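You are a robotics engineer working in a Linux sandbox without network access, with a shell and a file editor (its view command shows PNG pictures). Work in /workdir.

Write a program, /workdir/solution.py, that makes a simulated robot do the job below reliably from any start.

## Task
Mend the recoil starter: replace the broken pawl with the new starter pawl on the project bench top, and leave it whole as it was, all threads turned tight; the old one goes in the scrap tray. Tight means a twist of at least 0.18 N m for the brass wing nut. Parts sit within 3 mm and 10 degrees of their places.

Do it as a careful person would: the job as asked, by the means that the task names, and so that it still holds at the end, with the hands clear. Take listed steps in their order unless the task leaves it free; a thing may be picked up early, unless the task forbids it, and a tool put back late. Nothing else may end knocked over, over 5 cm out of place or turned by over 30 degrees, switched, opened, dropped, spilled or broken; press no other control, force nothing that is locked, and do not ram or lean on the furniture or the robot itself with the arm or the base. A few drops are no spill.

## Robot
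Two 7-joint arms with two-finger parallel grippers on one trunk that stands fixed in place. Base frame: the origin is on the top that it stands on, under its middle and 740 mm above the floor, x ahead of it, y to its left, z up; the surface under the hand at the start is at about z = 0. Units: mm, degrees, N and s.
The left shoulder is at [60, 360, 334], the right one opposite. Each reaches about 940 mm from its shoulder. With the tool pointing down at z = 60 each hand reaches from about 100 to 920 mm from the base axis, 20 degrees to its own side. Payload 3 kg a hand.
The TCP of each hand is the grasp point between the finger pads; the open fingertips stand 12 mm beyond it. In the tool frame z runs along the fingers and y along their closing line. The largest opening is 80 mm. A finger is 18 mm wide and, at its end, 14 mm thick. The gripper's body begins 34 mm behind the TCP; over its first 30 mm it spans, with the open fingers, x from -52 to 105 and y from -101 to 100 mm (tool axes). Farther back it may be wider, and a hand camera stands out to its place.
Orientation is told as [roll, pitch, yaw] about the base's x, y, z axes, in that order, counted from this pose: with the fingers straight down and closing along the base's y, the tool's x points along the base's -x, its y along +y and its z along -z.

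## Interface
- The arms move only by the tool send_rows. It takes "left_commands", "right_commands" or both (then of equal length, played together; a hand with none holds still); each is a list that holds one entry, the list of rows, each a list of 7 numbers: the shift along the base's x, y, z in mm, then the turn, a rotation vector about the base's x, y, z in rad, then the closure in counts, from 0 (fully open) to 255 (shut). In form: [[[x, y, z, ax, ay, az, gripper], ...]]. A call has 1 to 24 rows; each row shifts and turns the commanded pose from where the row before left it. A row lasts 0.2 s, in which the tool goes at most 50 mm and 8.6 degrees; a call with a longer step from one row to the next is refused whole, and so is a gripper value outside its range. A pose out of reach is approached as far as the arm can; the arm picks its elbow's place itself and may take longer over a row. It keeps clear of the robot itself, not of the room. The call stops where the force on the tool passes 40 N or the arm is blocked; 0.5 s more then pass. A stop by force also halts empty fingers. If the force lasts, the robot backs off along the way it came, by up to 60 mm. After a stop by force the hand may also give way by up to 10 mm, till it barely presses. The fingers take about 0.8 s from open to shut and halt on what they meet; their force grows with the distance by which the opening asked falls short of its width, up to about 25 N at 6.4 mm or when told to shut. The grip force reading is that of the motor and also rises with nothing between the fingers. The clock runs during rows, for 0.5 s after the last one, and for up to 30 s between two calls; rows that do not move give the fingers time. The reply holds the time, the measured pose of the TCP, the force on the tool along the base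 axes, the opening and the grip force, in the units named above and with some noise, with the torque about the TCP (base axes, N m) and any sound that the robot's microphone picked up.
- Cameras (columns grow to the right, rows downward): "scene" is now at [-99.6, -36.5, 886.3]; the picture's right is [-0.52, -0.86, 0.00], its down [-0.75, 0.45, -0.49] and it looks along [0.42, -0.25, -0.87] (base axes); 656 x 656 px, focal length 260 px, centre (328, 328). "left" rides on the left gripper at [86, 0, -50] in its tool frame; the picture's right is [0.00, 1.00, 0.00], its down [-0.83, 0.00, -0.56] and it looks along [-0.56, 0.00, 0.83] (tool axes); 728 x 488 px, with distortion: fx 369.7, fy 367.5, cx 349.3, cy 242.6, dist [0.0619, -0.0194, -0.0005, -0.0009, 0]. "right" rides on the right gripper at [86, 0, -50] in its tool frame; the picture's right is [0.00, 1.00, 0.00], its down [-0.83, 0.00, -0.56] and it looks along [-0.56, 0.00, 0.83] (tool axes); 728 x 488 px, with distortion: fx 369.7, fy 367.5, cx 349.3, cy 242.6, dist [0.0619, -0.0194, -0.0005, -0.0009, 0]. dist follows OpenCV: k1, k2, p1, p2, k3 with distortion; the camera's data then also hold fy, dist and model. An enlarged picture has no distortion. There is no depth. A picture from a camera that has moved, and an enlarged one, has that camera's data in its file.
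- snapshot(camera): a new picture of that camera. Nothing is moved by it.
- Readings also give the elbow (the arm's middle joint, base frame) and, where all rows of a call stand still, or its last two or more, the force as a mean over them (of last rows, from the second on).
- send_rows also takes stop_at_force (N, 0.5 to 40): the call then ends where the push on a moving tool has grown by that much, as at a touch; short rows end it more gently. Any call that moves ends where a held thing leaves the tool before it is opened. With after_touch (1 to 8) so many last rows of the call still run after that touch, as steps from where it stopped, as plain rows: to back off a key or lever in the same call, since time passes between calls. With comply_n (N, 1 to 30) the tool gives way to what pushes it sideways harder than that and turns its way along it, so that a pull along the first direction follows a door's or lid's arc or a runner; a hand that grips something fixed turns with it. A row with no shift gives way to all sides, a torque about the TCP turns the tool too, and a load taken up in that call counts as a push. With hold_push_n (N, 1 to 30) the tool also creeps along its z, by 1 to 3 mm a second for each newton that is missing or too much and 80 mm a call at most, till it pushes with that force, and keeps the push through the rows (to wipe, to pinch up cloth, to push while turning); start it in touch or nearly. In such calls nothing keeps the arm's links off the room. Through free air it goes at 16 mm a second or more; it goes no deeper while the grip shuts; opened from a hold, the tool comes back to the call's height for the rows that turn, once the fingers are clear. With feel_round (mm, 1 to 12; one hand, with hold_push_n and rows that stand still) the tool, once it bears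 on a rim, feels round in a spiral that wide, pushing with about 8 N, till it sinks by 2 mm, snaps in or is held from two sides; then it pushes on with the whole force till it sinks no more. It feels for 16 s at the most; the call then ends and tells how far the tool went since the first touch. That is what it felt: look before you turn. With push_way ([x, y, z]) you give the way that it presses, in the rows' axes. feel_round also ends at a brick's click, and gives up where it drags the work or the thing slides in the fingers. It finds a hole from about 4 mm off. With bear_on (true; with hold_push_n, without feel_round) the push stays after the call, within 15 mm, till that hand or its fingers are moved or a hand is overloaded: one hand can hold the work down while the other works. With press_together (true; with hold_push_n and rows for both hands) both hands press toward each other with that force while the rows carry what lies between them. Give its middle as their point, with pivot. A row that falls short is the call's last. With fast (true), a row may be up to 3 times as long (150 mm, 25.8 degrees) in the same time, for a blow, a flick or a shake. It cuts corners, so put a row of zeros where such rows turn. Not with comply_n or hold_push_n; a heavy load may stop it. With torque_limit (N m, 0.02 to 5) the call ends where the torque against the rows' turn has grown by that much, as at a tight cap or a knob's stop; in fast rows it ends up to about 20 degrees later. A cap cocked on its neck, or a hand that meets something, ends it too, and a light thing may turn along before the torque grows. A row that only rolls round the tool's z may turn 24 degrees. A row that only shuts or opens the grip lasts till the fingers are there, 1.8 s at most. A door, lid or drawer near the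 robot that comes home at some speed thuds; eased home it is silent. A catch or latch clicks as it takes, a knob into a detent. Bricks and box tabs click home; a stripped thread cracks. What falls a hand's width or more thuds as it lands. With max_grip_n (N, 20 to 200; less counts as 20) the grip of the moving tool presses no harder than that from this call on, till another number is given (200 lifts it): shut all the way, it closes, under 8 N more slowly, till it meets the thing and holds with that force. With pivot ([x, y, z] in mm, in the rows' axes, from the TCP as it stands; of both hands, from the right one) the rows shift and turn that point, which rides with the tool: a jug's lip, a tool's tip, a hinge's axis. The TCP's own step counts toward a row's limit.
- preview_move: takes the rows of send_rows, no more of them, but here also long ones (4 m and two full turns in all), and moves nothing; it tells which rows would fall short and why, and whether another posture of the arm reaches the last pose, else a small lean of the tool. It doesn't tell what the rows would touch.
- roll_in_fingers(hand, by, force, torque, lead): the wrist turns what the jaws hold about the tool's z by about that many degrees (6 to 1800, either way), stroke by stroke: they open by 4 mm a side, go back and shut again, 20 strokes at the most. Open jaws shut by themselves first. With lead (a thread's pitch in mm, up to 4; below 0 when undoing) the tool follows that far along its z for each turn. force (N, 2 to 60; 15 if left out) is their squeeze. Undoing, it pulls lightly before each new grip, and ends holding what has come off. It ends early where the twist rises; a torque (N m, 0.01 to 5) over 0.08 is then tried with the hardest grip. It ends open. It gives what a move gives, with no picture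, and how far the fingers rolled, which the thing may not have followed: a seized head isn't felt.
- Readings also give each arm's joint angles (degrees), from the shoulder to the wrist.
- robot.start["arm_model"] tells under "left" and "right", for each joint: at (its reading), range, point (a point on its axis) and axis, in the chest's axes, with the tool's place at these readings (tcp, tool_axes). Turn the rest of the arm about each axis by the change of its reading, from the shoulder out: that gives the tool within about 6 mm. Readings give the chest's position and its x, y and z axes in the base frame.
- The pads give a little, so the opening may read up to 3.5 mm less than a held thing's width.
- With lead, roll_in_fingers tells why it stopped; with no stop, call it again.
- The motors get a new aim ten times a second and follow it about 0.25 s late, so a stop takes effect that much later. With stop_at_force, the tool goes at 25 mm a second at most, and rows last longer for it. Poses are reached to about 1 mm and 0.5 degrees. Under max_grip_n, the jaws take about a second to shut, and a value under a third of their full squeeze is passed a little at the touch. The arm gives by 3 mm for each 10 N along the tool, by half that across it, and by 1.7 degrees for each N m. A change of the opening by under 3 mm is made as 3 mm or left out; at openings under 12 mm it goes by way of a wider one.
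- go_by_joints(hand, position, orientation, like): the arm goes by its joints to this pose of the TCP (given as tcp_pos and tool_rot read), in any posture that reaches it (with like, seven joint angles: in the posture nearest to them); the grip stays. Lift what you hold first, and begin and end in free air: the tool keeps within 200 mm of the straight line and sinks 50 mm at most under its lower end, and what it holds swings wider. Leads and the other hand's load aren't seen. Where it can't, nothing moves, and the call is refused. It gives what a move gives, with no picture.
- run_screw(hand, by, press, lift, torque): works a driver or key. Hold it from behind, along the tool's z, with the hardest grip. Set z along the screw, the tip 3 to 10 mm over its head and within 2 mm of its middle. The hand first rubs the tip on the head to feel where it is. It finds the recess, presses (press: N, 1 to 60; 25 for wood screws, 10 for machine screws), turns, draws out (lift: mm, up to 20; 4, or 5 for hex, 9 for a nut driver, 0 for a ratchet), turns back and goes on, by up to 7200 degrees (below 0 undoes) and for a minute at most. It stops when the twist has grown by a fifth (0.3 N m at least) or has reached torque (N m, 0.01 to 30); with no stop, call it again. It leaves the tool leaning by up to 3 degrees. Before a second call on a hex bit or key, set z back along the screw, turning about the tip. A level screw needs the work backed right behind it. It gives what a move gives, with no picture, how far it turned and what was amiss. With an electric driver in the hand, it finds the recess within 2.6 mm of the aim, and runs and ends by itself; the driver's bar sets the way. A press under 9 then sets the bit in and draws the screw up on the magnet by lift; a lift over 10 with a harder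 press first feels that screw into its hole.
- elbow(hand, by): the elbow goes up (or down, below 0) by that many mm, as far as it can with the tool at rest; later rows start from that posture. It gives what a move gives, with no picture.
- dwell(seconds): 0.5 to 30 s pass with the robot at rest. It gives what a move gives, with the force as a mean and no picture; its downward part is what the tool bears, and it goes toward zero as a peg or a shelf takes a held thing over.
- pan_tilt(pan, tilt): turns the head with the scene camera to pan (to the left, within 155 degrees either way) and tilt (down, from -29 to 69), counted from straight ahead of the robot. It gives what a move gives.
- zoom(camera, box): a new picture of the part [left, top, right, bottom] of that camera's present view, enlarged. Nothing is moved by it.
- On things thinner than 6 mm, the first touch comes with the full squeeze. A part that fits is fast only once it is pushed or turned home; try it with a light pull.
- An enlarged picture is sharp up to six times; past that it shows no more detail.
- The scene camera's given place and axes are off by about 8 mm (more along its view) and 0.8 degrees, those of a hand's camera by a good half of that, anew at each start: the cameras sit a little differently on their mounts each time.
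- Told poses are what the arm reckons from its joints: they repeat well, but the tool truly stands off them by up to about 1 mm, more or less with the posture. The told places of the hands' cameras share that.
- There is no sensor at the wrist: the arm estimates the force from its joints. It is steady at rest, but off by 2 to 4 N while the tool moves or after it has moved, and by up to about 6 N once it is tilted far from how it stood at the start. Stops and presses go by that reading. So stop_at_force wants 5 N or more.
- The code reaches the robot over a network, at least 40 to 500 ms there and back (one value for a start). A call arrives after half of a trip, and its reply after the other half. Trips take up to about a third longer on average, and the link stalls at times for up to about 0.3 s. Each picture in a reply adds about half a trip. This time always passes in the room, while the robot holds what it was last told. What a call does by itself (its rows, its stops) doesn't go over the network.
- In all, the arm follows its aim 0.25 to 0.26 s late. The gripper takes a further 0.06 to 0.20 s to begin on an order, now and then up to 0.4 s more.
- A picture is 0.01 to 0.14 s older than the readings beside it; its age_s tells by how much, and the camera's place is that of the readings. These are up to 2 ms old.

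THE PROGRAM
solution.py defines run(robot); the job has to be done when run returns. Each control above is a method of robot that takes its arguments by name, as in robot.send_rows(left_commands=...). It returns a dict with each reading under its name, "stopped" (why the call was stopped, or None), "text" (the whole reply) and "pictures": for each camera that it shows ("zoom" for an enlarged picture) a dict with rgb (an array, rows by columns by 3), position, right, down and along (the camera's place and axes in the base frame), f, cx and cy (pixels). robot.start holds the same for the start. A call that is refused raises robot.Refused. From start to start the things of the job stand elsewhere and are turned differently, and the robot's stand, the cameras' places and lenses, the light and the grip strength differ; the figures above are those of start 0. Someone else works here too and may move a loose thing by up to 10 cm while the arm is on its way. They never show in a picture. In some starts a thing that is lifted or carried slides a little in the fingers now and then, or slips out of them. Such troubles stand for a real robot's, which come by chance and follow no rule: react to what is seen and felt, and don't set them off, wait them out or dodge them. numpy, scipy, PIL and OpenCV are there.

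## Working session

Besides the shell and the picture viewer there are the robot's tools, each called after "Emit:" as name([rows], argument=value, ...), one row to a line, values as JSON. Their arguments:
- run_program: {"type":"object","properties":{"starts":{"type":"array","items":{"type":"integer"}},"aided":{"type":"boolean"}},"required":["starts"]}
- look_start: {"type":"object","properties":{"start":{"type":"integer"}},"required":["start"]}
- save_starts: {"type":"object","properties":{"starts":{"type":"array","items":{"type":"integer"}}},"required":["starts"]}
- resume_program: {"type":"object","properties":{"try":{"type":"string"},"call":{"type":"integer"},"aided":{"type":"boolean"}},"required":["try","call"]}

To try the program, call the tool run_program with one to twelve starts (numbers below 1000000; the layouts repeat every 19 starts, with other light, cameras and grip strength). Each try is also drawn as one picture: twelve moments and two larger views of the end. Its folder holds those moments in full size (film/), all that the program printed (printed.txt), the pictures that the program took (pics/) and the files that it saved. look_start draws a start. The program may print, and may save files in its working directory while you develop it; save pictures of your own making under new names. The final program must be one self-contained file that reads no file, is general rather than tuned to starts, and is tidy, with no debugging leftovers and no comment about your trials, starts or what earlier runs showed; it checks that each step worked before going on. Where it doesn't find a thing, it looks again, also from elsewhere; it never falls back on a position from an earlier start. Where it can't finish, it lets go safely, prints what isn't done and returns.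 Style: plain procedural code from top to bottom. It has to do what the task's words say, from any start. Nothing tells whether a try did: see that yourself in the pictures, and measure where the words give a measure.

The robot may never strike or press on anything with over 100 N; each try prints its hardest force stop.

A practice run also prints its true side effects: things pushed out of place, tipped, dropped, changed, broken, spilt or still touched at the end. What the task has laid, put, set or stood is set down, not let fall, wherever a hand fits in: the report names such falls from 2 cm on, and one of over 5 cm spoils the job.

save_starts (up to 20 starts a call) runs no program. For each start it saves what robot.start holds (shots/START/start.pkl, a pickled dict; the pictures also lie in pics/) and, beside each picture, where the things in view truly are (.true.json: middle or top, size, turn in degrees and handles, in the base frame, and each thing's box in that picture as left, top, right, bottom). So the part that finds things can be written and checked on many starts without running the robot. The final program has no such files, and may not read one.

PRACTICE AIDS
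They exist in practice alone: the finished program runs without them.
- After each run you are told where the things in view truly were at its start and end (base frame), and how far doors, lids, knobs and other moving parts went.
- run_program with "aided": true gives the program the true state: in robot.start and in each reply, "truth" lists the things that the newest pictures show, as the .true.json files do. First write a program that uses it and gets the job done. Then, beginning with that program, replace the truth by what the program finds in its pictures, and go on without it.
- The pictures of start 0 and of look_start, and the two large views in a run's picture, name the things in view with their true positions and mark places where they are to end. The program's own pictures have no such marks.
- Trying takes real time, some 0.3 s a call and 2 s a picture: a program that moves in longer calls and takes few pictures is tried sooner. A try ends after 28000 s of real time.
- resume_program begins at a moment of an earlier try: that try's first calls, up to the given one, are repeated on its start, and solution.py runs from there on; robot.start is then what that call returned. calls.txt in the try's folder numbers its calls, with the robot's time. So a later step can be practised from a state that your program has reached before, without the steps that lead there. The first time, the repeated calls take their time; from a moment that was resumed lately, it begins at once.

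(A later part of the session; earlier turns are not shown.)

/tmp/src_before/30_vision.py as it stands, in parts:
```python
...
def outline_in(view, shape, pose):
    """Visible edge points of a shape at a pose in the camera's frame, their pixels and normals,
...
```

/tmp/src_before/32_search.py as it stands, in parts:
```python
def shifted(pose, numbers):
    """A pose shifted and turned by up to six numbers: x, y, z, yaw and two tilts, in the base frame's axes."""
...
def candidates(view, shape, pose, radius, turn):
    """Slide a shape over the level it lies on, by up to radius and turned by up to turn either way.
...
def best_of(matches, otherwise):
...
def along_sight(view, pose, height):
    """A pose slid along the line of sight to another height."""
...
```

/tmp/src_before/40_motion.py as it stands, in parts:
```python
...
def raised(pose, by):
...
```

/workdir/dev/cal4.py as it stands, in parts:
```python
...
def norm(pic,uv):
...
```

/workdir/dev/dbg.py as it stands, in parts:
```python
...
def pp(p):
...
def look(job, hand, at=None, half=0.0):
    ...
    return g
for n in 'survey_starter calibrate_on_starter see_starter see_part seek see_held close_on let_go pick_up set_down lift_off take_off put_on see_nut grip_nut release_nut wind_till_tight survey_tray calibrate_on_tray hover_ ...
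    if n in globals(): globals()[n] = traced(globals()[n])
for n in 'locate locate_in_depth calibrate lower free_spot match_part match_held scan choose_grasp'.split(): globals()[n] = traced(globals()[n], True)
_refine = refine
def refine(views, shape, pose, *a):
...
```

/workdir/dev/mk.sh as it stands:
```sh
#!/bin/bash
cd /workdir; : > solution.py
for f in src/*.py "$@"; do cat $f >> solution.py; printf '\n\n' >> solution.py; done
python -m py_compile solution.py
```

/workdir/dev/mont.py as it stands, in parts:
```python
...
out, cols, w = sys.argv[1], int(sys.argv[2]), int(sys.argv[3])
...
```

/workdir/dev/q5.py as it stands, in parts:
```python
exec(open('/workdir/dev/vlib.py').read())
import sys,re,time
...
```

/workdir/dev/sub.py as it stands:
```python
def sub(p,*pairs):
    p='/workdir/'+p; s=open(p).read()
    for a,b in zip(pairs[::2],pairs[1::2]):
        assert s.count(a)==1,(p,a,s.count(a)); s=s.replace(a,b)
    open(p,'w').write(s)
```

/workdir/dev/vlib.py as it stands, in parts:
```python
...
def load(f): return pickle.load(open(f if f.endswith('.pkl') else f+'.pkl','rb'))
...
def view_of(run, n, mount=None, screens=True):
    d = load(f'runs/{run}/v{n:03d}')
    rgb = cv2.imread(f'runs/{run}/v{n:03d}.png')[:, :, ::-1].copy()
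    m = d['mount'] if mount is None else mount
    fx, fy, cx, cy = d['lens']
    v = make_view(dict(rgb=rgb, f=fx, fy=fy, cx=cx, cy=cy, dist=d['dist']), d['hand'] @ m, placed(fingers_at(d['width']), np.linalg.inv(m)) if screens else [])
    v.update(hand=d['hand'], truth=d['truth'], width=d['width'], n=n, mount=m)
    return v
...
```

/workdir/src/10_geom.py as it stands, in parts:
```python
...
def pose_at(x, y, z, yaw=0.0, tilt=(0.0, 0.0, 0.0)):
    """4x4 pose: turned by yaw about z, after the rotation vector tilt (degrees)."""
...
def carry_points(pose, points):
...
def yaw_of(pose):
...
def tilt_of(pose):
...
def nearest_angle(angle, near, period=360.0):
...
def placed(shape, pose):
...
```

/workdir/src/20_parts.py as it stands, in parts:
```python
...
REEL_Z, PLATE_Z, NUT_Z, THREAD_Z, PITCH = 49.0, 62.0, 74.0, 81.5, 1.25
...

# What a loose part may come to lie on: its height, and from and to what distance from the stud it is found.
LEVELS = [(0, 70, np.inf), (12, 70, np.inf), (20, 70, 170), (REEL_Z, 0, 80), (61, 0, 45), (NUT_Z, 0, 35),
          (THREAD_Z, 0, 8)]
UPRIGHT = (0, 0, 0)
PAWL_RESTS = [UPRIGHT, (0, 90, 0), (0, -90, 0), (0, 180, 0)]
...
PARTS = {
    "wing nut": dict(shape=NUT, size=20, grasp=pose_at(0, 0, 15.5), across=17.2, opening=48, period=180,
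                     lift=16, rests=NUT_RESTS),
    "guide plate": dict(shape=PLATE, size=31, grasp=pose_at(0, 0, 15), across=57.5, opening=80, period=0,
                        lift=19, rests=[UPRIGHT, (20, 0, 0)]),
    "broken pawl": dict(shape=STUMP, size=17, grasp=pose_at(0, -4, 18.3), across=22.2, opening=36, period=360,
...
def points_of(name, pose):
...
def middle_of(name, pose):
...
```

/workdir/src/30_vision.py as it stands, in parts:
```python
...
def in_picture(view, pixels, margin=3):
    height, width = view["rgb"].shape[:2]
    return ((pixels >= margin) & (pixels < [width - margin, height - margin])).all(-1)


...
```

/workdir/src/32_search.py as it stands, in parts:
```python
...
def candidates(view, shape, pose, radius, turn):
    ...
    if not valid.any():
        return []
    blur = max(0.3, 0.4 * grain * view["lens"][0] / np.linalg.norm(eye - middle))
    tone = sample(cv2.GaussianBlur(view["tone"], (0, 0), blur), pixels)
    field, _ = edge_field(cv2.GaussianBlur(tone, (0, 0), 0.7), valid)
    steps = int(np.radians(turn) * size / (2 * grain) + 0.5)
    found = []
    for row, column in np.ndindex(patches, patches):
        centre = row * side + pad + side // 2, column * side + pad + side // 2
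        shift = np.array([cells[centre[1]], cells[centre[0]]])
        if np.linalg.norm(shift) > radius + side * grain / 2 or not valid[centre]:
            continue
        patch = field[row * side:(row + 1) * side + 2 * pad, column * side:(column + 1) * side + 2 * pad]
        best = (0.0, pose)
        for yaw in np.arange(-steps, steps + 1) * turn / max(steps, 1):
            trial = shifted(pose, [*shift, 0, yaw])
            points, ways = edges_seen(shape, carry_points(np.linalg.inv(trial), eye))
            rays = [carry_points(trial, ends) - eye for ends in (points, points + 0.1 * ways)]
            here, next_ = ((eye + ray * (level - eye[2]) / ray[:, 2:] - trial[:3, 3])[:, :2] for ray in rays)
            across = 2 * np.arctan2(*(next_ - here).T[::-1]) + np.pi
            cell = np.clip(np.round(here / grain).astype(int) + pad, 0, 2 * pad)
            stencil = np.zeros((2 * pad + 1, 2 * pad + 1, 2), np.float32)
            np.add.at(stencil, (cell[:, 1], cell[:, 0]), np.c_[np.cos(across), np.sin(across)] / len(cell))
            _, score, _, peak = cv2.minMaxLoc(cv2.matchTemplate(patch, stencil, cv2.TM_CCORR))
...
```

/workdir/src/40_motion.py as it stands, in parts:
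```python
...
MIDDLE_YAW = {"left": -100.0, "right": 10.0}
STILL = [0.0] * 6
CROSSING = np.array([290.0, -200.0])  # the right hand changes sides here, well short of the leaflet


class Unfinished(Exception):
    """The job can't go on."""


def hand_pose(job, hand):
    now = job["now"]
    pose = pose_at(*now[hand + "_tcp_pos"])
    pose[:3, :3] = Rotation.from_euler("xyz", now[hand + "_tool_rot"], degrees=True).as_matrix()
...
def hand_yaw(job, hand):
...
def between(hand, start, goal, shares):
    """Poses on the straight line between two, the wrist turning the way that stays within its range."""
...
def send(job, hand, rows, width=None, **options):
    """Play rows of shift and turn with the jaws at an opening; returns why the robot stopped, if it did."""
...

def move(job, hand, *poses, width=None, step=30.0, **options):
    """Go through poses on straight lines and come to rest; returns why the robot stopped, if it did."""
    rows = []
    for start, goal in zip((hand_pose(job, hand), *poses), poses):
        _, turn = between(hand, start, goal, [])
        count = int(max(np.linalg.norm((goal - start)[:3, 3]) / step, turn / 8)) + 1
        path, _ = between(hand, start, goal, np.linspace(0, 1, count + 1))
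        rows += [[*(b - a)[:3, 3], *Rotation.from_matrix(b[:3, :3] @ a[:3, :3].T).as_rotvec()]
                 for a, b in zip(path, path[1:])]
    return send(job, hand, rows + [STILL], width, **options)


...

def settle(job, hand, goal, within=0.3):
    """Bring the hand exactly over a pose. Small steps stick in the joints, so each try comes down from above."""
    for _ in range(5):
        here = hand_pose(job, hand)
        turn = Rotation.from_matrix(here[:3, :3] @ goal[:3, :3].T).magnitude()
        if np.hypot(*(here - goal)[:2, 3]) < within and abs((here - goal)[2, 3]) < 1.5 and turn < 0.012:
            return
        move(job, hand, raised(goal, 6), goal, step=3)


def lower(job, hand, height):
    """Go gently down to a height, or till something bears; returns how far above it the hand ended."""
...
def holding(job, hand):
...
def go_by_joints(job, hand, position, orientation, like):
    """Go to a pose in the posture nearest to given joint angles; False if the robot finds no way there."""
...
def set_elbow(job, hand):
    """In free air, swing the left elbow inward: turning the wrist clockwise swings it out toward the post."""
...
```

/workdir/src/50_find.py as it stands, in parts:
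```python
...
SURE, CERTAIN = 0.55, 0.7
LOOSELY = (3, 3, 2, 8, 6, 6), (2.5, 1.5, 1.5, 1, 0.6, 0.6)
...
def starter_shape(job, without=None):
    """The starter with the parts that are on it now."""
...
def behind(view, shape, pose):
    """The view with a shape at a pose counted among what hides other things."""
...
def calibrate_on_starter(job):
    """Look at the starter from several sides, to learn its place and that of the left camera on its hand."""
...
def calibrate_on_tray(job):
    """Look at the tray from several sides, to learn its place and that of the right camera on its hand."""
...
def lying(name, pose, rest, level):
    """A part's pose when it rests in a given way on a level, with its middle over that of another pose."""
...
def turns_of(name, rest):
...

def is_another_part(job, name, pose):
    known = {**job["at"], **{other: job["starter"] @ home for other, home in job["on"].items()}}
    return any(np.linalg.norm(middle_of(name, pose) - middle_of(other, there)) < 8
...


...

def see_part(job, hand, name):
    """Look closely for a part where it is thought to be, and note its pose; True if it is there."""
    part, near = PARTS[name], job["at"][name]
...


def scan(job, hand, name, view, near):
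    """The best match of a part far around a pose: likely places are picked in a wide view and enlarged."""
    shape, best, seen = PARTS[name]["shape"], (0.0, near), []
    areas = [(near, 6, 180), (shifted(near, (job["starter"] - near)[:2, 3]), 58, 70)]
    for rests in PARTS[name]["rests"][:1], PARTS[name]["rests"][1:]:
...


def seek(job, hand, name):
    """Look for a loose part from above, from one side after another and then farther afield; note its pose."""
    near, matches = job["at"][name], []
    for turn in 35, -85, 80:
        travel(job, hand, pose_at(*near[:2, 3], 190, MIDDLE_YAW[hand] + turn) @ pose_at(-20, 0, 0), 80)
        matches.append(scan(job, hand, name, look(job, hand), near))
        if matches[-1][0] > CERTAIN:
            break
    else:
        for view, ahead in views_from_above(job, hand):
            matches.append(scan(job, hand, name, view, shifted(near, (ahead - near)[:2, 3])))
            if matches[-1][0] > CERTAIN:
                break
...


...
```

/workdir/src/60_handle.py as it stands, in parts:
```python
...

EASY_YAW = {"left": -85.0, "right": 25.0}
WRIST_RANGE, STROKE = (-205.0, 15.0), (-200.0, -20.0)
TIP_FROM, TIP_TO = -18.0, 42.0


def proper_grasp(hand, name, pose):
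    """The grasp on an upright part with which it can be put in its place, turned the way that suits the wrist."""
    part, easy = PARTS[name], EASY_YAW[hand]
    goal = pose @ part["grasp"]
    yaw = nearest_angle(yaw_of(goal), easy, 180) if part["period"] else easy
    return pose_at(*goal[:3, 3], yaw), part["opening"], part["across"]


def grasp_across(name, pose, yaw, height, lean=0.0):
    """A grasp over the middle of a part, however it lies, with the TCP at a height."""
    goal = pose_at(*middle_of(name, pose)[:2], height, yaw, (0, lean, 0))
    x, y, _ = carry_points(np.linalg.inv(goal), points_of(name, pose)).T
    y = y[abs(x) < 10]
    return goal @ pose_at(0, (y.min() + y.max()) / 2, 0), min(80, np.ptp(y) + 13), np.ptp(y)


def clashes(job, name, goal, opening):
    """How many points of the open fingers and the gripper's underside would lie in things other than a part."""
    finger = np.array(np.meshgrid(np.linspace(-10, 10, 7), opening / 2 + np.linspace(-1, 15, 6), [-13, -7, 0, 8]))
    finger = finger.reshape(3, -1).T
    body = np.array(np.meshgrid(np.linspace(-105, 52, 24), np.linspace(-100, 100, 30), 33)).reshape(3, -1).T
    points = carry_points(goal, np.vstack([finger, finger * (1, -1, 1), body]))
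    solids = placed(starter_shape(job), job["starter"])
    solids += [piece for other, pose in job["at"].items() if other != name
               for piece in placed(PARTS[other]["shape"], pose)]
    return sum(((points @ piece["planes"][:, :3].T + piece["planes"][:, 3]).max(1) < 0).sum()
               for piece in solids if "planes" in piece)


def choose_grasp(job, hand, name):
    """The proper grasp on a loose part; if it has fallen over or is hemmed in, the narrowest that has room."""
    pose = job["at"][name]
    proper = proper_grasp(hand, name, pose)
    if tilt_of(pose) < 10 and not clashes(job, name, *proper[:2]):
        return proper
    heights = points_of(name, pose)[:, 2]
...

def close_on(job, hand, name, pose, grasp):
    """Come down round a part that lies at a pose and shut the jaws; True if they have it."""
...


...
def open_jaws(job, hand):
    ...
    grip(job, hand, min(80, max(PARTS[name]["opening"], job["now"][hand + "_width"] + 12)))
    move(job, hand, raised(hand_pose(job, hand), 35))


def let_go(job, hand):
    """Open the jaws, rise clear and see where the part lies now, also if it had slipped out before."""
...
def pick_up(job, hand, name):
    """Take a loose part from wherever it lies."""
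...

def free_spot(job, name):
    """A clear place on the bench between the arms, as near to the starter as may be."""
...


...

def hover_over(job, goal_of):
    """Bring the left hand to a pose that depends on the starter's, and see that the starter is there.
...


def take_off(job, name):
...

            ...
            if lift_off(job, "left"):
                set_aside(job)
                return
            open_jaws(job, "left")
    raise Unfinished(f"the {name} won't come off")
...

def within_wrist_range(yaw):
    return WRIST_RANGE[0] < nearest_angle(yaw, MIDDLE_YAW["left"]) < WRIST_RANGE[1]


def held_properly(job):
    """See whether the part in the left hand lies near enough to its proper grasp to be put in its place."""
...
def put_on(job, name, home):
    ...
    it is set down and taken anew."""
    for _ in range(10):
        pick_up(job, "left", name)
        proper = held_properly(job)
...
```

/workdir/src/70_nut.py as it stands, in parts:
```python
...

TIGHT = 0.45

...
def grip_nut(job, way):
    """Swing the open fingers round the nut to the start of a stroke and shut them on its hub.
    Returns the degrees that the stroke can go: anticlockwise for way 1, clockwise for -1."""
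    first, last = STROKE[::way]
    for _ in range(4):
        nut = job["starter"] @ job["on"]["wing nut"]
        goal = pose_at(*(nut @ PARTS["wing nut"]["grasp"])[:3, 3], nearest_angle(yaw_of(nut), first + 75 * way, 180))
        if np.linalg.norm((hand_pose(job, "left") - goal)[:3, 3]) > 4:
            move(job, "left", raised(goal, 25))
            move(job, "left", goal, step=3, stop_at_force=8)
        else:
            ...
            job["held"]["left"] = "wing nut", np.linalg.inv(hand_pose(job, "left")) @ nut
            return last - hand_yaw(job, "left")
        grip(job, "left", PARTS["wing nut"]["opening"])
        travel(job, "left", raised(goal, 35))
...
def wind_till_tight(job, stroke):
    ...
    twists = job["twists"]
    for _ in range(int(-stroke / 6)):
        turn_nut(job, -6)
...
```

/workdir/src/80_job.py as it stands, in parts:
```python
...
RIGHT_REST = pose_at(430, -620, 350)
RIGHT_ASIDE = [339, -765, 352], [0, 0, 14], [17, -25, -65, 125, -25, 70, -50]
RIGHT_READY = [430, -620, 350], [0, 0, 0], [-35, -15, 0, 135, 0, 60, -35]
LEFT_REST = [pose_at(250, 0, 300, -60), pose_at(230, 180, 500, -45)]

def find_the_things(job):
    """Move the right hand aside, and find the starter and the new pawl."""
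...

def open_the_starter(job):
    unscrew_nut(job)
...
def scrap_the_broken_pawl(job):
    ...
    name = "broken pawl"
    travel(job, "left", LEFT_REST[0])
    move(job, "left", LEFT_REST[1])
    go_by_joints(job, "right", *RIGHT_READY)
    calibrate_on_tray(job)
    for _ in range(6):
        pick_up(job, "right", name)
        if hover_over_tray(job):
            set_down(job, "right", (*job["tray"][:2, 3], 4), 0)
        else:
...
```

```bash
cd /workdir && cat > dev/e10.py <<'E'
def run(robot):
    job = {"robot": robot, "now": robot.start, "starter": np.eye(4), "width": {"left": 80, "right": 80}, "held": {"left": None, "right": None}}
    move(job, "right", RIGHT_REST)
    go_by_joints(job, "right", *RIGHT_ASIDE)
    move(job, "left", pose_at(350, -120, 302), pose_at(250, 20, 200, -85), width=40)
    set_elbow(job, 'left')
    for yaw, lean in (-85, 0), (-85, 35), (-85, 42), (-85, 50), (-85, 58), (-85, -18), (-85, -26), (-85, -34), (-20, 45), (-170, 45):
        g = pose_at(250, 40, 70, yaw, (0, lean, 0))
        s = move(job, 'left', g)
        if s or np.linalg.norm((hand_pose(job, 'left') - g)[:3, 3]) > 5: print(yaw, lean, 'no', job['now']['text'][-300:]); continue
        lower(job, 'left', 8)
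        r = job['now']
        print(yaw, lean, r['left_tcp_pos'], 'tip corner', round(12 * np.cos(np.radians(lean)) + 9 * abs(np.sin(np.radians(lean))), 1), r['left_elbow'], r['left_joint angles'], r['left_torque'])
        if lean in (50, -26): cv2.imwrite('lean%d.png' % lean, robot.snapshot(camera='scene')['pictures']['scene']['rgb'][:, :, ::-1])
        move(job, 'left', g)
E
dev/mk.sh dev/e10.py
```

```text
(no output)
```

Emit:
run_program(starts=[0], aided=true)

```text
start 0: the program ran to its end; ended at 172 s after 62 calls; force stops 1, the hardest at 40 N; side effects: none; picture: runs/023_start0/film.png
truly, at the start (base frame, mm): recoil starter middle [277.0, -308.0, 44.0], turned -21.0 degrees; guide plate middle [257.0, -300.0, 68.0], turned -21.0 degrees; starter pawl middle [169.0, -102.0, 18.0], turned -44.0 degrees; scrap tray inside top [485.0, -452.0, 4.0], turned -55.0 degrees; leaflet middle [663.0, -190.0, 133.0], turned -57.0 degrees; scrap tray middle [485.0, -452.0, 15.0], turned -55.0 degrees
truly, at the end (base frame, mm): recoil starter middle [277.0, -308.0, 44.0], turned -21.0 degrees; guide plate middle [257.0, -300.0, 68.0], turned -21.0 degrees; starter pawl middle [169.0, -102.0, 18.0], turned -44.0 degrees; scrap tray inside top [485.0, -452.0, 4.0], turned -55.0 degrees; parts board middle [165.0, -106.0, 6.0], turned -44.0 degrees; blue painting t-shirt middle [-181.0, 71.0, 44.0], its own corners (two of the hem, then the upper outer ends) [[-253.0, 132.0, 3.0], [-160.0, 77.0, 2.0], [-329.0, 37.0, 12.0], [-187.0, 162.0, 1.0]], the middle of its top edge [-125.0, -29.0, 4.0], 12% lying open
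-85 0 [250.2, 40.1, 12.3] tip corner 12.0 [166.0, 203.1, 600.0] [55.3, 20.8, 1.3, 157.1, -11.0, 2.3, -17.6] [0.25, -0.01, -0.08]
-85 35 [250.7, 39.7, 15.3] tip corner 15.0 [172.1, 172.0, 576.1] [57.1, 27.6, 6.0, 135.1, -19.2, 52.4, -5.4] [-0.01, 0.15, 0.06]
-85 42 [250.0, 39.6, 15.0] tip corner 14.9 [177.1, 157.8, 562.0] [57.6, 31.1, 6.9, 129.9, -19.7, 61.4, -4.3] [-0.09, 0.07, -0.02]
-85 50 [250.6, 39.9, 15.0] tip corner 14.6 [183.0, 141.9, 544.0] [58.1, 35.5, 7.5, 123.9, -19.8, 70.9, -3.9] [-0.15, 0.0, -0.14]
-85 58 [249.8, 39.6, 20.4] tip corner 14.0 [187.2, 128.0, 525.0] [58.9, 39.6, 7.9, 117.7, -19.7, 81.1, -3.7] [-0.36, 0.04, 0.11]
-85 -18 [249.2, 39.7, 14.6] tip corner 14.2 [240.0, 229.2, 572.9] [25.7, 29.5, 29.0, 163.2, 9.1, -24.6, -44.0] [0.25, 0.24, -0.13]
-85 -26 [250.8, 39.2, 32.2] tip corner 14.7 [275.1, 269.2, 561.9] [10.1, 33.6, 39.4, 166.0, 5.2, -32.4, -49.0] [0.21, 0.1, -0.11]
-85 -34 [254.1, 39.2, 43.7] tip corner 15.0 [292.9, 303.1, 555.1] [-0.7, 36.3, 46.8, 167.0, 4.7, -32.7, -54.1] [0.21, 0.05, -0.03]
-20 45 [249.9, 39.7, 15.1] tip corner 14.8 [167.0, 145.9, 556.0] [69.5, 33.0, -17.9, 129.6, 34.2, 65.7, 3.0] [-0.01, -0.17, -0.17]
-170 45 [250.5, 39.8, 15.0] tip corner 14.8 [78.1, 156.1, 587.9] [92.5, 24.8, -19.2, 148.9, -85.9, 37.4, -11.2] [0.21, 0.21, 0.09]
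```

```bash
cd /workdir && python - <<'E'
exec(open('dev/sub.py').read())
# masks
sub('src/30_vision.py','''    height, width = view["rgb"].shape[:2]
    return ((pixels >= margin) & (pixels < [width - margin, height - margin])).all(-1)
''','''    """Which pixels lie in the picture, and not on a place that has been struck out."""
    height, width = view["rgb"].shape[:2]
    inside = ((pixels >= margin) & (pixels < [width - margin, height - margin])).all(-1)
    if "struck" in view:
        columns, rows = np.moveaxis(np.where(inside[..., None], pixels, 0).astype(int), -1, 0)
        inside &= view["struck"][rows, columns] == 0
    return inside
''')
sub('src/32_search.py','''        if np.linalg.norm(shift) > radius + side * grain / 2 or not valid[centre]:
            continue
        patch = field[row * side:(row + 1) * side + 2 * pad, column * side:(column + 1) * side + 2 * pad]
''','''        patch = field[row * side:(row + 1) * side + 2 * pad, column * side:(column + 1) * side + 2 * pad]
        if np.linalg.norm(shift) > radius + side * grain / 2 or not patch[pad:-pad, pad:-pad].any():
            continue
''','''        centre = row * side + pad + side // 2, column * side + pad + side // 2
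        shift = np.array([cells[centre[1]], cells[centre[0]]])
''','''        shift = cells[np.array([column, row]) * side + pad + side // 2]
''')
s=open('src/20_parts.py').read()
a=s.index("# What a loose part may"); b=s.index("UPRIGHT =")
open('src/20_parts.py','w').write(s[:a]+s[b:])
s=open('src/50_find.py').read()
a=s.index("def is_another_part"); b=s.index("def see_part")
s=s[:a]+'''def levels(job):
    """What a loose part may come to lie on: its height, and from and to what distance from the stud it is found."""
    top = [(NUT_Z, 0, 35), (THREAD_Z, 0, 8)] if "guide plate" in job["on"] else [(PLATE_Z, 0, 30)]
    return [(0, 70, np.inf), (12, 70, np.inf), (20, 70, 170), (REEL_Z, 0, 80)] + top


def other_things(job, name):
    """The shape, in the base frame, of the starter and of all the parts but one."""
    return placed(starter_shape(job, name), job["starter"]) + [
        piece for other, pose in job["at"].items() if other != name for piece in placed(PARTS[other]["shape"], pose)]


def without_others(job, view, name):
    """The view with the edges of the other things struck out, so that none of them passes for a part."""
    back = np.linalg.inv(view["frame"])
    points, pixels, _, _ = outline_in(view, other_things(job, name), back)
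    struck = np.zeros(view["rgb"].shape[:2], np.uint8)
    for pixel, depth in zip(pixels.astype(int).tolist(), carry_points(back, points)[:, 2]):
        cv2.circle(struck, pixel, int(1.2 * view["lens"][0] / depth + 1), 1, -1)
    return dict(view, struck=struck)


def match_part(job, view, name, near, radius):
    """The agreement and the pose of a part's best match along the line of sight to a pose,
    on whatever and in whichever way it may lie."""
    shape, middle, trials = PARTS[name]["shape"], pose_at(*middle_of(name, near)), []
    view = without_others(job, view, name)
    for level, inner, outer in levels(job):
        shift = (along_sight(view, middle, level + 7) - middle)[:2, 3]
        if inner - radius < np.hypot(*((middle - job["starter"])[:2, 3] + shift)) < outer + radius:
            for rest in PARTS[name]["rests"]:
                pose = lying(name, shifted(near, shift), rest, level)
                trials += candidates(view, shape, pose, radius, turns_of(name, rest))[:1]
    trials.sort(key=lambda match: -match[0])
    flat = best_of([refine([view], shape, pose) for _, pose in trials[:6]], near)
    leaning = best_of([refine([view], shape, pose, *LOOSELY) for _, pose in trials[:4]], near)
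    return leaning if leaning[0] > flat[0] + 0.08 else flat


'''+s[b:]
open('src/50_find.py','w').write(s)
sub('src/50_find.py','''    shape, best, seen = PARTS[name]["shape"], (0.0, near), []
''','''    shape, view, best, seen = PARTS[name]["shape"], without_others(job, view, name), (0.0, near), []
''','''    for turn in 35, -85, 80:
        travel(job, hand, pose_at(*near[:2, 3], 190, MIDDLE_YAW[hand] + turn) @ pose_at(-20, 0, 0), 80)
        matches.append(scan(job, hand, name, look(job, hand), near))
        if matches[-1][0] > CERTAIN:
            break
    else:
''','''    for turn in 35, -85, 80:
        goal = pose_at(*near[:2, 3], 190, MIDDLE_YAW[hand] + turn) @ pose_at(-20, 0, 0)
        if in_reach(job, hand, goal):
            travel(job, hand, goal, 80)
            matches.append(scan(job, hand, name, look(job, hand), near))
            if matches[-1][0] > CERTAIN:
                break
    else:
''')
s=open('src/40_motion.py').read()
a=s.index("def move("); b=s.index("def settle")
s=s[:a]+'''def rows_along(path):
    return [[*(b - a)[:3, 3], *Rotation.from_matrix(b[:3, :3] @ a[:3, :3].T).as_rotvec()]
            for a, b in zip(path, path[1:])]


def move(job, hand, *poses, width=None, step=30.0, **options):
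    """Go through poses on straight lines and come to rest; returns why the robot stopped, if it did."""
    rows = []
    for start, goal in zip((hand_pose(job, hand), *poses), poses):
        _, turn = between(hand, start, goal, [])
        count = int(max(np.linalg.norm((goal - start)[:3, 3]) / step, turn / 8)) + 1
        rows += rows_along(between(hand, start, goal, np.linspace(0, 1, count + 1))[0])
    return send(job, hand, rows + [STILL], width, **options)


def way_to(job, hand, goal):
    """Poses that lead up, over the things and down to a goal. A part is carried no higher than it must be."""
    stations, path = [hand_pose(job, hand), goal], []
    if hand == "right" and (stations[0][1, 3] > CROSSING[1]) != (goal[1, 3] > CROSSING[1]):
        halfway = between(hand, *stations, [0.5])[0][0]
        stations.insert(1, shifted(halfway, CROSSING - halfway[:2, 3]))
    for start, end in zip(stations, stations[1:]):
        _, turn = between(hand, start, end, [])
        count = int(max(np.hypot(*(end - start)[:2, 3]) / 28, turn / 60)) + 2
        path += between(hand, start, end, np.linspace(0, 1, count))[0]
    heights = np.interp([np.hypot(*(pose - job["starter"])[:2, 3]) for pose in path], [80, 130, 170, 210],
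                        [122, 88, 88, 55] if job["held"][hand] else [122, 122, 110, 90])
    return [raised(pose, max(0, height - pose[2, 3])) for pose, height in zip(path, heights)] + [goal]


def in_reach(job, hand, goal):
    path = [hand_pose(job, hand), *way_to(job, hand, goal)]
    path = [*path[:-2:len(path) // 20 + 1], *path[-2:]]
    rows = [[*map(float, row), 0.0] for row in rows_along(path)]
    return "fall short" not in job["robot"].preview_move(**{hand + "_commands": [rows]})["text"]


def travel(job, hand, goal, width=None):
    """Go to a pose by way of free air; False if the hand lost what it held on the way."""
    for _ in range(3):
        stopped = move(job, hand, *way_to(job, hand, goal), width=width)
        if job["held"][hand] and not holding(job, hand):
            return False
        if not stopped and np.linalg.norm((hand_pose(job, hand) - goal)[:3, 3]) < 10:
            return True
        move(job, hand, raised(hand_pose(job, hand), 30))
        set_elbow(job, hand)
    raise Unfinished(f"the {hand} arm's way is barred")


'''+s[b:]
open('src/40_motion.py','w').write(s)

s=open('src/60_handle.py').read()
a=s.index("EASY_YAW ="); b=s.index("def close_on")
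s=s[:a]+'''EASY_YAW = {"left": -85.0, "right": 25.0}
WRIST_RANGE, STROKE = (-205.0, 15.0), (-200.0, -20.0)
TIPPING_LEAN = 56.0


def grid(*axes):
    return np.array(np.meshgrid(*axes)).reshape(3, -1).T


FINGER = grid(np.linspace(-10, 10, 7), np.linspace(-1, 15, 6), [-13, -7, 0, 8])
GRIPPER = np.vstack([grid(np.linspace(-105, 48, 20), np.linspace(-100, 100, 26), 33),
                     grid(48, np.linspace(-100, 100, 26), np.linspace(40, 110, 9)),
                     grid(55, np.linspace(-50, 50, 13), np.linspace(120, 240, 15))])


def within_wrist_range(yaw):
    return WRIST_RANGE[0] < nearest_angle(yaw, MIDDLE_YAW["left"]) < WRIST_RANGE[1]


def proper_grasp(hand, name, pose):
    """The grasp on an upright part with which it can be put in its place, turned the way that suits the wrist."""
    part, easy = PARTS[name], EASY_YAW[hand]
    goal = pose @ part["grasp"]
    yaw = nearest_angle(yaw_of(goal), easy, 180) if part["period"] else easy
    return pose_at(*goal[:3, 3], yaw), part["opening"], part["across"]


def grasp_across(name, pose, yaw, tips):
    """A grasp over the middle of a part, however it lies, with the fingertips at a height."""
    goal = pose_at(*middle_of(name, pose)[:2], tips + 12, yaw)
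    x, y, _ = carry_points(np.linalg.inv(goal), points_of(name, pose)).T
    y = y[abs(x) < 10]
    return goal @ pose_at(0, (y.min() + y.max()) / 2, 0), min(80, np.ptp(y) + 13), np.ptp(y)


def tipping_yaw(pose, near):
    """The hand's yaw at which leaning it forward tips a fallen part toward upright."""
    if tilt_of(pose) > 165:
        return nearest_angle(yaw_of(pose), near, 180)
    return nearest_angle(np.degrees(np.arctan2(-pose[1, 2], -pose[0, 2])), near)


def clashes(things, goal, opening):
    """How many points of the gripper and its open fingers would lie in the things."""
    finger = FINGER + (0, opening / 2, 0)
    points = carry_points(goal, np.vstack([finger, finger * (1, -1, 1), GRIPPER]))
    return sum(((points @ piece["planes"][:, :3].T + piece["planes"][:, 3]).max(1) < 0).sum()
               for piece in things if "planes" in piece)


def choose_grasp(job, hand, name):
    """The best grasp on a loose part that has room and is in reach: the proper one, or that for tipping it
    upright, or else a narrow and low one."""
    pose, things = job["at"][name], other_things(job, name)
    heights = points_of(name, pose)[:, 2]
    tips = np.linspace(heights.min() + 1.5, heights.mean() - 1, 3)
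    wanted = []
    if tilt_of(pose) < 10:
        goal, opening, across = proper_grasp(hand, name, pose)
        wanted = [(goal @ pose_at(0, 0, 0, turn), opening, across) for turn in (0, 180)
                  if abs(nearest_angle(yaw_of(goal) + turn - MIDDLE_YAW[hand], 0)) < 150]
    elif hand == "left" and tilt_of(pose) > 35 and within_wrist_range(tipping_yaw(pose, EASY_YAW[hand])):
        wanted = [grasp_across(name, pose, tipping_yaw(pose, EASY_YAW[hand]), tips[0])]
    for grasp in wanted:
        if not clashes(things, *grasp[:2]) and in_reach(job, hand, grasp[0]):
            return grasp

    def cost(grasp):
        goal, opening, across = grasp
        strain = max(0, abs(nearest_angle(yaw_of(goal) - MIDDLE_YAW[hand], 0)) - 100)
        return 5 * clashes(things, goal, opening) + goal[2, 3] + across + strain

    grasps = [min((grasp_across(name, pose, MIDDLE_YAW[hand] + turn, tip) for tip in tips), key=cost)
              for turn in range(-150, 151, 10)]
    for grasp in sorted(grasps, key=cost):
        if in_reach(job, hand, grasp[0]):
            return grasp
    raise OutOfReach(f"the {name} is out of the {hand} hand's reach")


'''+s[b:]
a=s.index("def free_spot"); b=s.index("def hover_over")
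s=s[:a]+'''def free_spots(job, name):
    """Clear places on the bench between the arms, those near the starter first."""
    spots = grid(range(180, 281, 10), range(-100, 71, 10), 0)
    spots = spots[np.hypot(*(spots[:, :2] - LEFT_BASE).T) > 365]

    def distance(pose):
        return np.hypot(*(spots[:, :2] - pose[:2, 3]).T)

    room = np.minimum(distance(job["starter"]) - 180, distance(job["board"]) - 110)
    for other, pose in job["at"].items():
        room = np.minimum(room, distance(pose) - PARTS[other]["size"] - PARTS[name]["size"] - 30)
    return spots[np.argsort(0.01 * distance(job["starter"]) - np.minimum(room, 0))[:25]]


def hand_on(job, hand, place, yaw, lean=0.0):
    """The hand's pose over a place at which the lowest point of its load or of itself comes down on it."""
    name, held = job["held"][hand]
    goal = pose_at(*place, yaw, (0, lean, 0))
    points = np.vstack([points_of(name, held), [(-9, 0, -12), (9, 0, -12), (52, 0, 34)]])
    return raised(goal, place[2] - carry_points(goal, points)[:, 2].min())


def set_down(job, hand, goal):
    """Lower the held part till it bears and let go of it; True if it stayed in the fingers till then."""
    over = pose_at(*goal[:2, 3], goal[2, 3] + 12 + tilt_of(goal), yaw_of(goal))
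    if holding(job, hand) and travel(job, hand, over) and tilt_of(goal) > 1:
        move(job, hand, raised(goal, 40), raised(goal, 15))
    if holding(job, hand):
        lower(job, hand, goal[2, 3] - 3)
    kept = holding(job, hand)
    let_go(job, hand)
    return kept


def set_aside(job, yaw=EASY_YAW["left"], lean=0.0):
    """Put what the left hand holds on a clear place of the bench, fetching it again if it slips out."""
    name, _ = job["held"]["left"]
    for _ in range(6):
        things = other_things(job, name)
        goals = [hand_on(job, "left", spot, yaw, lean) for spot in free_spots(job, name)]
        if set_down(job, "left", min(goals, key=lambda goal: clashes(things, goal, PARTS[name]["opening"]))):
            return
        pick_up(job, "left", name)
        lean = 0.0
    raise Unfinished(f"the {name} keeps slipping out of the fingers")


def set_right(job):
    """Put a badly held part down so that it can be taken better: one that has fallen over is tipped
    toward upright, or turned so that it can be tipped next time."""
    _, held = job["held"]["left"]
    turn = tipping_yaw(held, 0)
    if tilt_of(held) < 35:
        set_aside(job)
    elif abs(turn) < 25:
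        set_aside(job, lean=TIPPING_LEAN)
    else:
        set_aside(job, np.clip(MIDDLE_YAW["left"] - turn, *STROKE))


'''+s[b:]
open('src/60_handle.py','w').write(s)
sub('src/60_handle.py','''def within_wrist_range(yaw):
    return WRIST_RANGE[0] < nearest_angle(yaw, MIDDLE_YAW["left"]) < WRIST_RANGE[1]


def held_properly''','def held_properly',
'''        else:
            set_aside(job)
        off =''','''        else:
            set_right(job)
        off =''',
'''    move(job, hand, raised(hand_pose(job, hand), 35))
''','''    here = hand_pose(job, hand)
    move(job, hand, raised(here, 10), raised(pose_at(*here[:3, 3], yaw_of(here)), 35))
''',
'''    for _ in range(10):
        pick_up''','''    for _ in range(14):
        pick_up''')
sub('src/40_motion.py','''    """The job can't go on."""
''','''    """The job can't go on."""


class OutOfReach(Unfinished):
    """One hand can't get at a part."""
''','STILL = [0.0] * 6\n','STILL = [0.0] * 6\nLEFT_BASE = np.array([60.0, 360.0])\n')
sub('src/70_nut.py','''    Returns the degrees that the stroke can go: anticlockwise for way 1, clockwise for -1."""
    first, last = STROKE[::way]
    for _ in range(4):
        nut = job["starter"] @ job["on"]["wing nut"]
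        goal = pose_at(*(nut @ PARTS["wing nut"]["grasp"])[:3, 3], nearest_angle(yaw_of(nut), first + 75 * way, 180))
''','''    Returns the degrees that the stroke can go: anticlockwise for way 1, clockwise for -1.
    A tight hub turns in the pads till the wings bear on them, so no stroke is short."""
    first, last = STROKE[::way]
    for _ in range(4):
        nut = job["starter"] @ job["on"]["wing nut"]
        yaw = np.clip(nearest_angle(yaw_of(nut), first + 50 * way, 180), STROKE[0] - 12, STROKE[1] + 12)
        goal = pose_at(*(nut @ PARTS["wing nut"]["grasp"])[:3, 3], yaw)
''','''            return last - hand_yaw(job, "left")
''','''            return way * max(50, way * (last - yaw))
''','''    for _ in range(int(-stroke / 6)):''','''    for _ in range(round(-stroke / 6)):''','TIGHT = 0.45','TIGHT = 0.42')
s=open('src/80_job.py').read()
a=s.index("def find_the_things"); b=s.index("def open_the_starter")
s=s[:a]+'''def make_room_for_left(job):
    travel(job, "right", RIGHT_REST)
    go_by_joints(job, "right", *RIGHT_ASIDE)


def make_room_for_right(job):
    travel(job, "left", LEFT_REST[0])
    move(job, "left", LEFT_REST[1])
    go_by_joints(job, "right", *RIGHT_READY)


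def find_the_things(job):
    make_room_for_left(job)
    move(job, "left", pose_at(350, -120, hand_pose(job, "left")[2, 3]))
    calibrate_on_starter(job)
    job["at"]["new pawl"] = pose_at(230, -100, 12)
    seek(job, "left", "new pawl")
    job["board"] = job["at"]["new pawl"]


'''+s[b:]
open('src/80_job.py','w').write(s)
sub('src/80_job.py','''    travel(job, "left", LEFT_REST[0])
    move(job, "left", LEFT_REST[1])
    go_by_joints(job, "right", *RIGHT_READY)
    calibrate_on_tray(job)
    for _ in range(6):
        pick_up(job, "right", name)
''','''    make_room_for_right(job)
    calibrate_on_tray(job)
    for _ in range(6):
        try:
            pick_up(job, "right", name)
        except OutOfReach:
            make_room_for_left(job)
            move(job, "left", LEFT_REST[0])
            pick_up(job, "left", name)
            set_aside(job)
            make_room_for_right(job)
            continue
''','''set_down(job, "right", (*job["tray"][:2, 3], 4), 0)''','''set_down(job, "right", hand_on(job, "right", (*job["tray"][:2, 3], 4), 0))''')
sub('dev/dbg.py','lower free_spot match_part','lower in_reach match_part','held_properly is_home','held_properly set_right')
E
dev/mk.sh dev/dbg.py; awk 'length>120{print FILENAME": "FNR}' src/*.py; cat > dev/q6.py <<'E'
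exec(open('/workdir/dev/vlib.py').read())
import sys,time
# match_part on saved close views: run:n:name:x,y,z
for a in sys.argv[1:]:
    run,n,name,xyz=a.split(':'); n=int(n); name=name.replace('_',' ')
    v=view_of(run,n); j=load(f'runs/{run}/v{n:03d}')['job']
    v=behind(v,starter_shape(j),j['starter']); t=time.time()
    s,p=match_part(j,v,name,pose_at(*map(float,xyz.split(','))),10)
    print(a,'%.2f'%s,pp(p),'%.1fs'%(time.time()-t))
E
python dev/q6.py 021_start33:{32,35,38}:new_pawl:270,-266,58 021_start33:40:new_pawl:283,-275,59 021_start33:41:new_pawl:286,-282,60 021_start29:67:broken_pawl:136,-43,6 021_start29:68:broken_pawl:115,-17,6 021_start33:8:new_pawl:174,-98,12 021_start19:44:wing_nut:256,-300,81
python dev/mont.py /tmp/m.png 2 600 runs/021_start29/v06{6,7}.png runs/021_start33/v031.png
```

```text
021_start33:32:new_pawl:270,-266,58 0.06 (276.45 -273.39 60.00 | 0.0 tilt 180.0) 0.8s
021_start33:35:new_pawl:270,-266,58 0.35 (265.23 -266.30 49.00 | 179.6 tilt 0.0) 0.9s
021_start33:38:new_pawl:270,-266,58 0.33 (266.04 -269.59 48.99 | 176.2 tilt 0.0) 0.9s
021_start33:40:new_pawl:283,-275,59 0.10 (295.70 -280.12 73.00 | -69.0 tilt 180.0) 1.2s
021_start33:41:new_pawl:286,-282,60 0.06 (287.12 -276.27 61.96 | -174.2 tilt 0.0) 1.4s
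021_start29:67:broken_pawl:136,-43,6 0.53 (136.20 -34.55 17.58 | -46.2 tilt 87.5) 0.9s
021_start29:68:broken_pawl:115,-17,6 0.88 (116.11 -14.71 0.03 | -97.5 tilt 0.0) 0.9s
021_start33:8:new_pawl:174,-98,12 0.94 (174.45 -98.97 12.13 | -41.3 tilt 0.0) 0.9s
021_start19:44:wing_nut:256,-300,81 0.87 (257.15 -300.01 81.84 | 19.6 tilt 0.0) 3.8s
```

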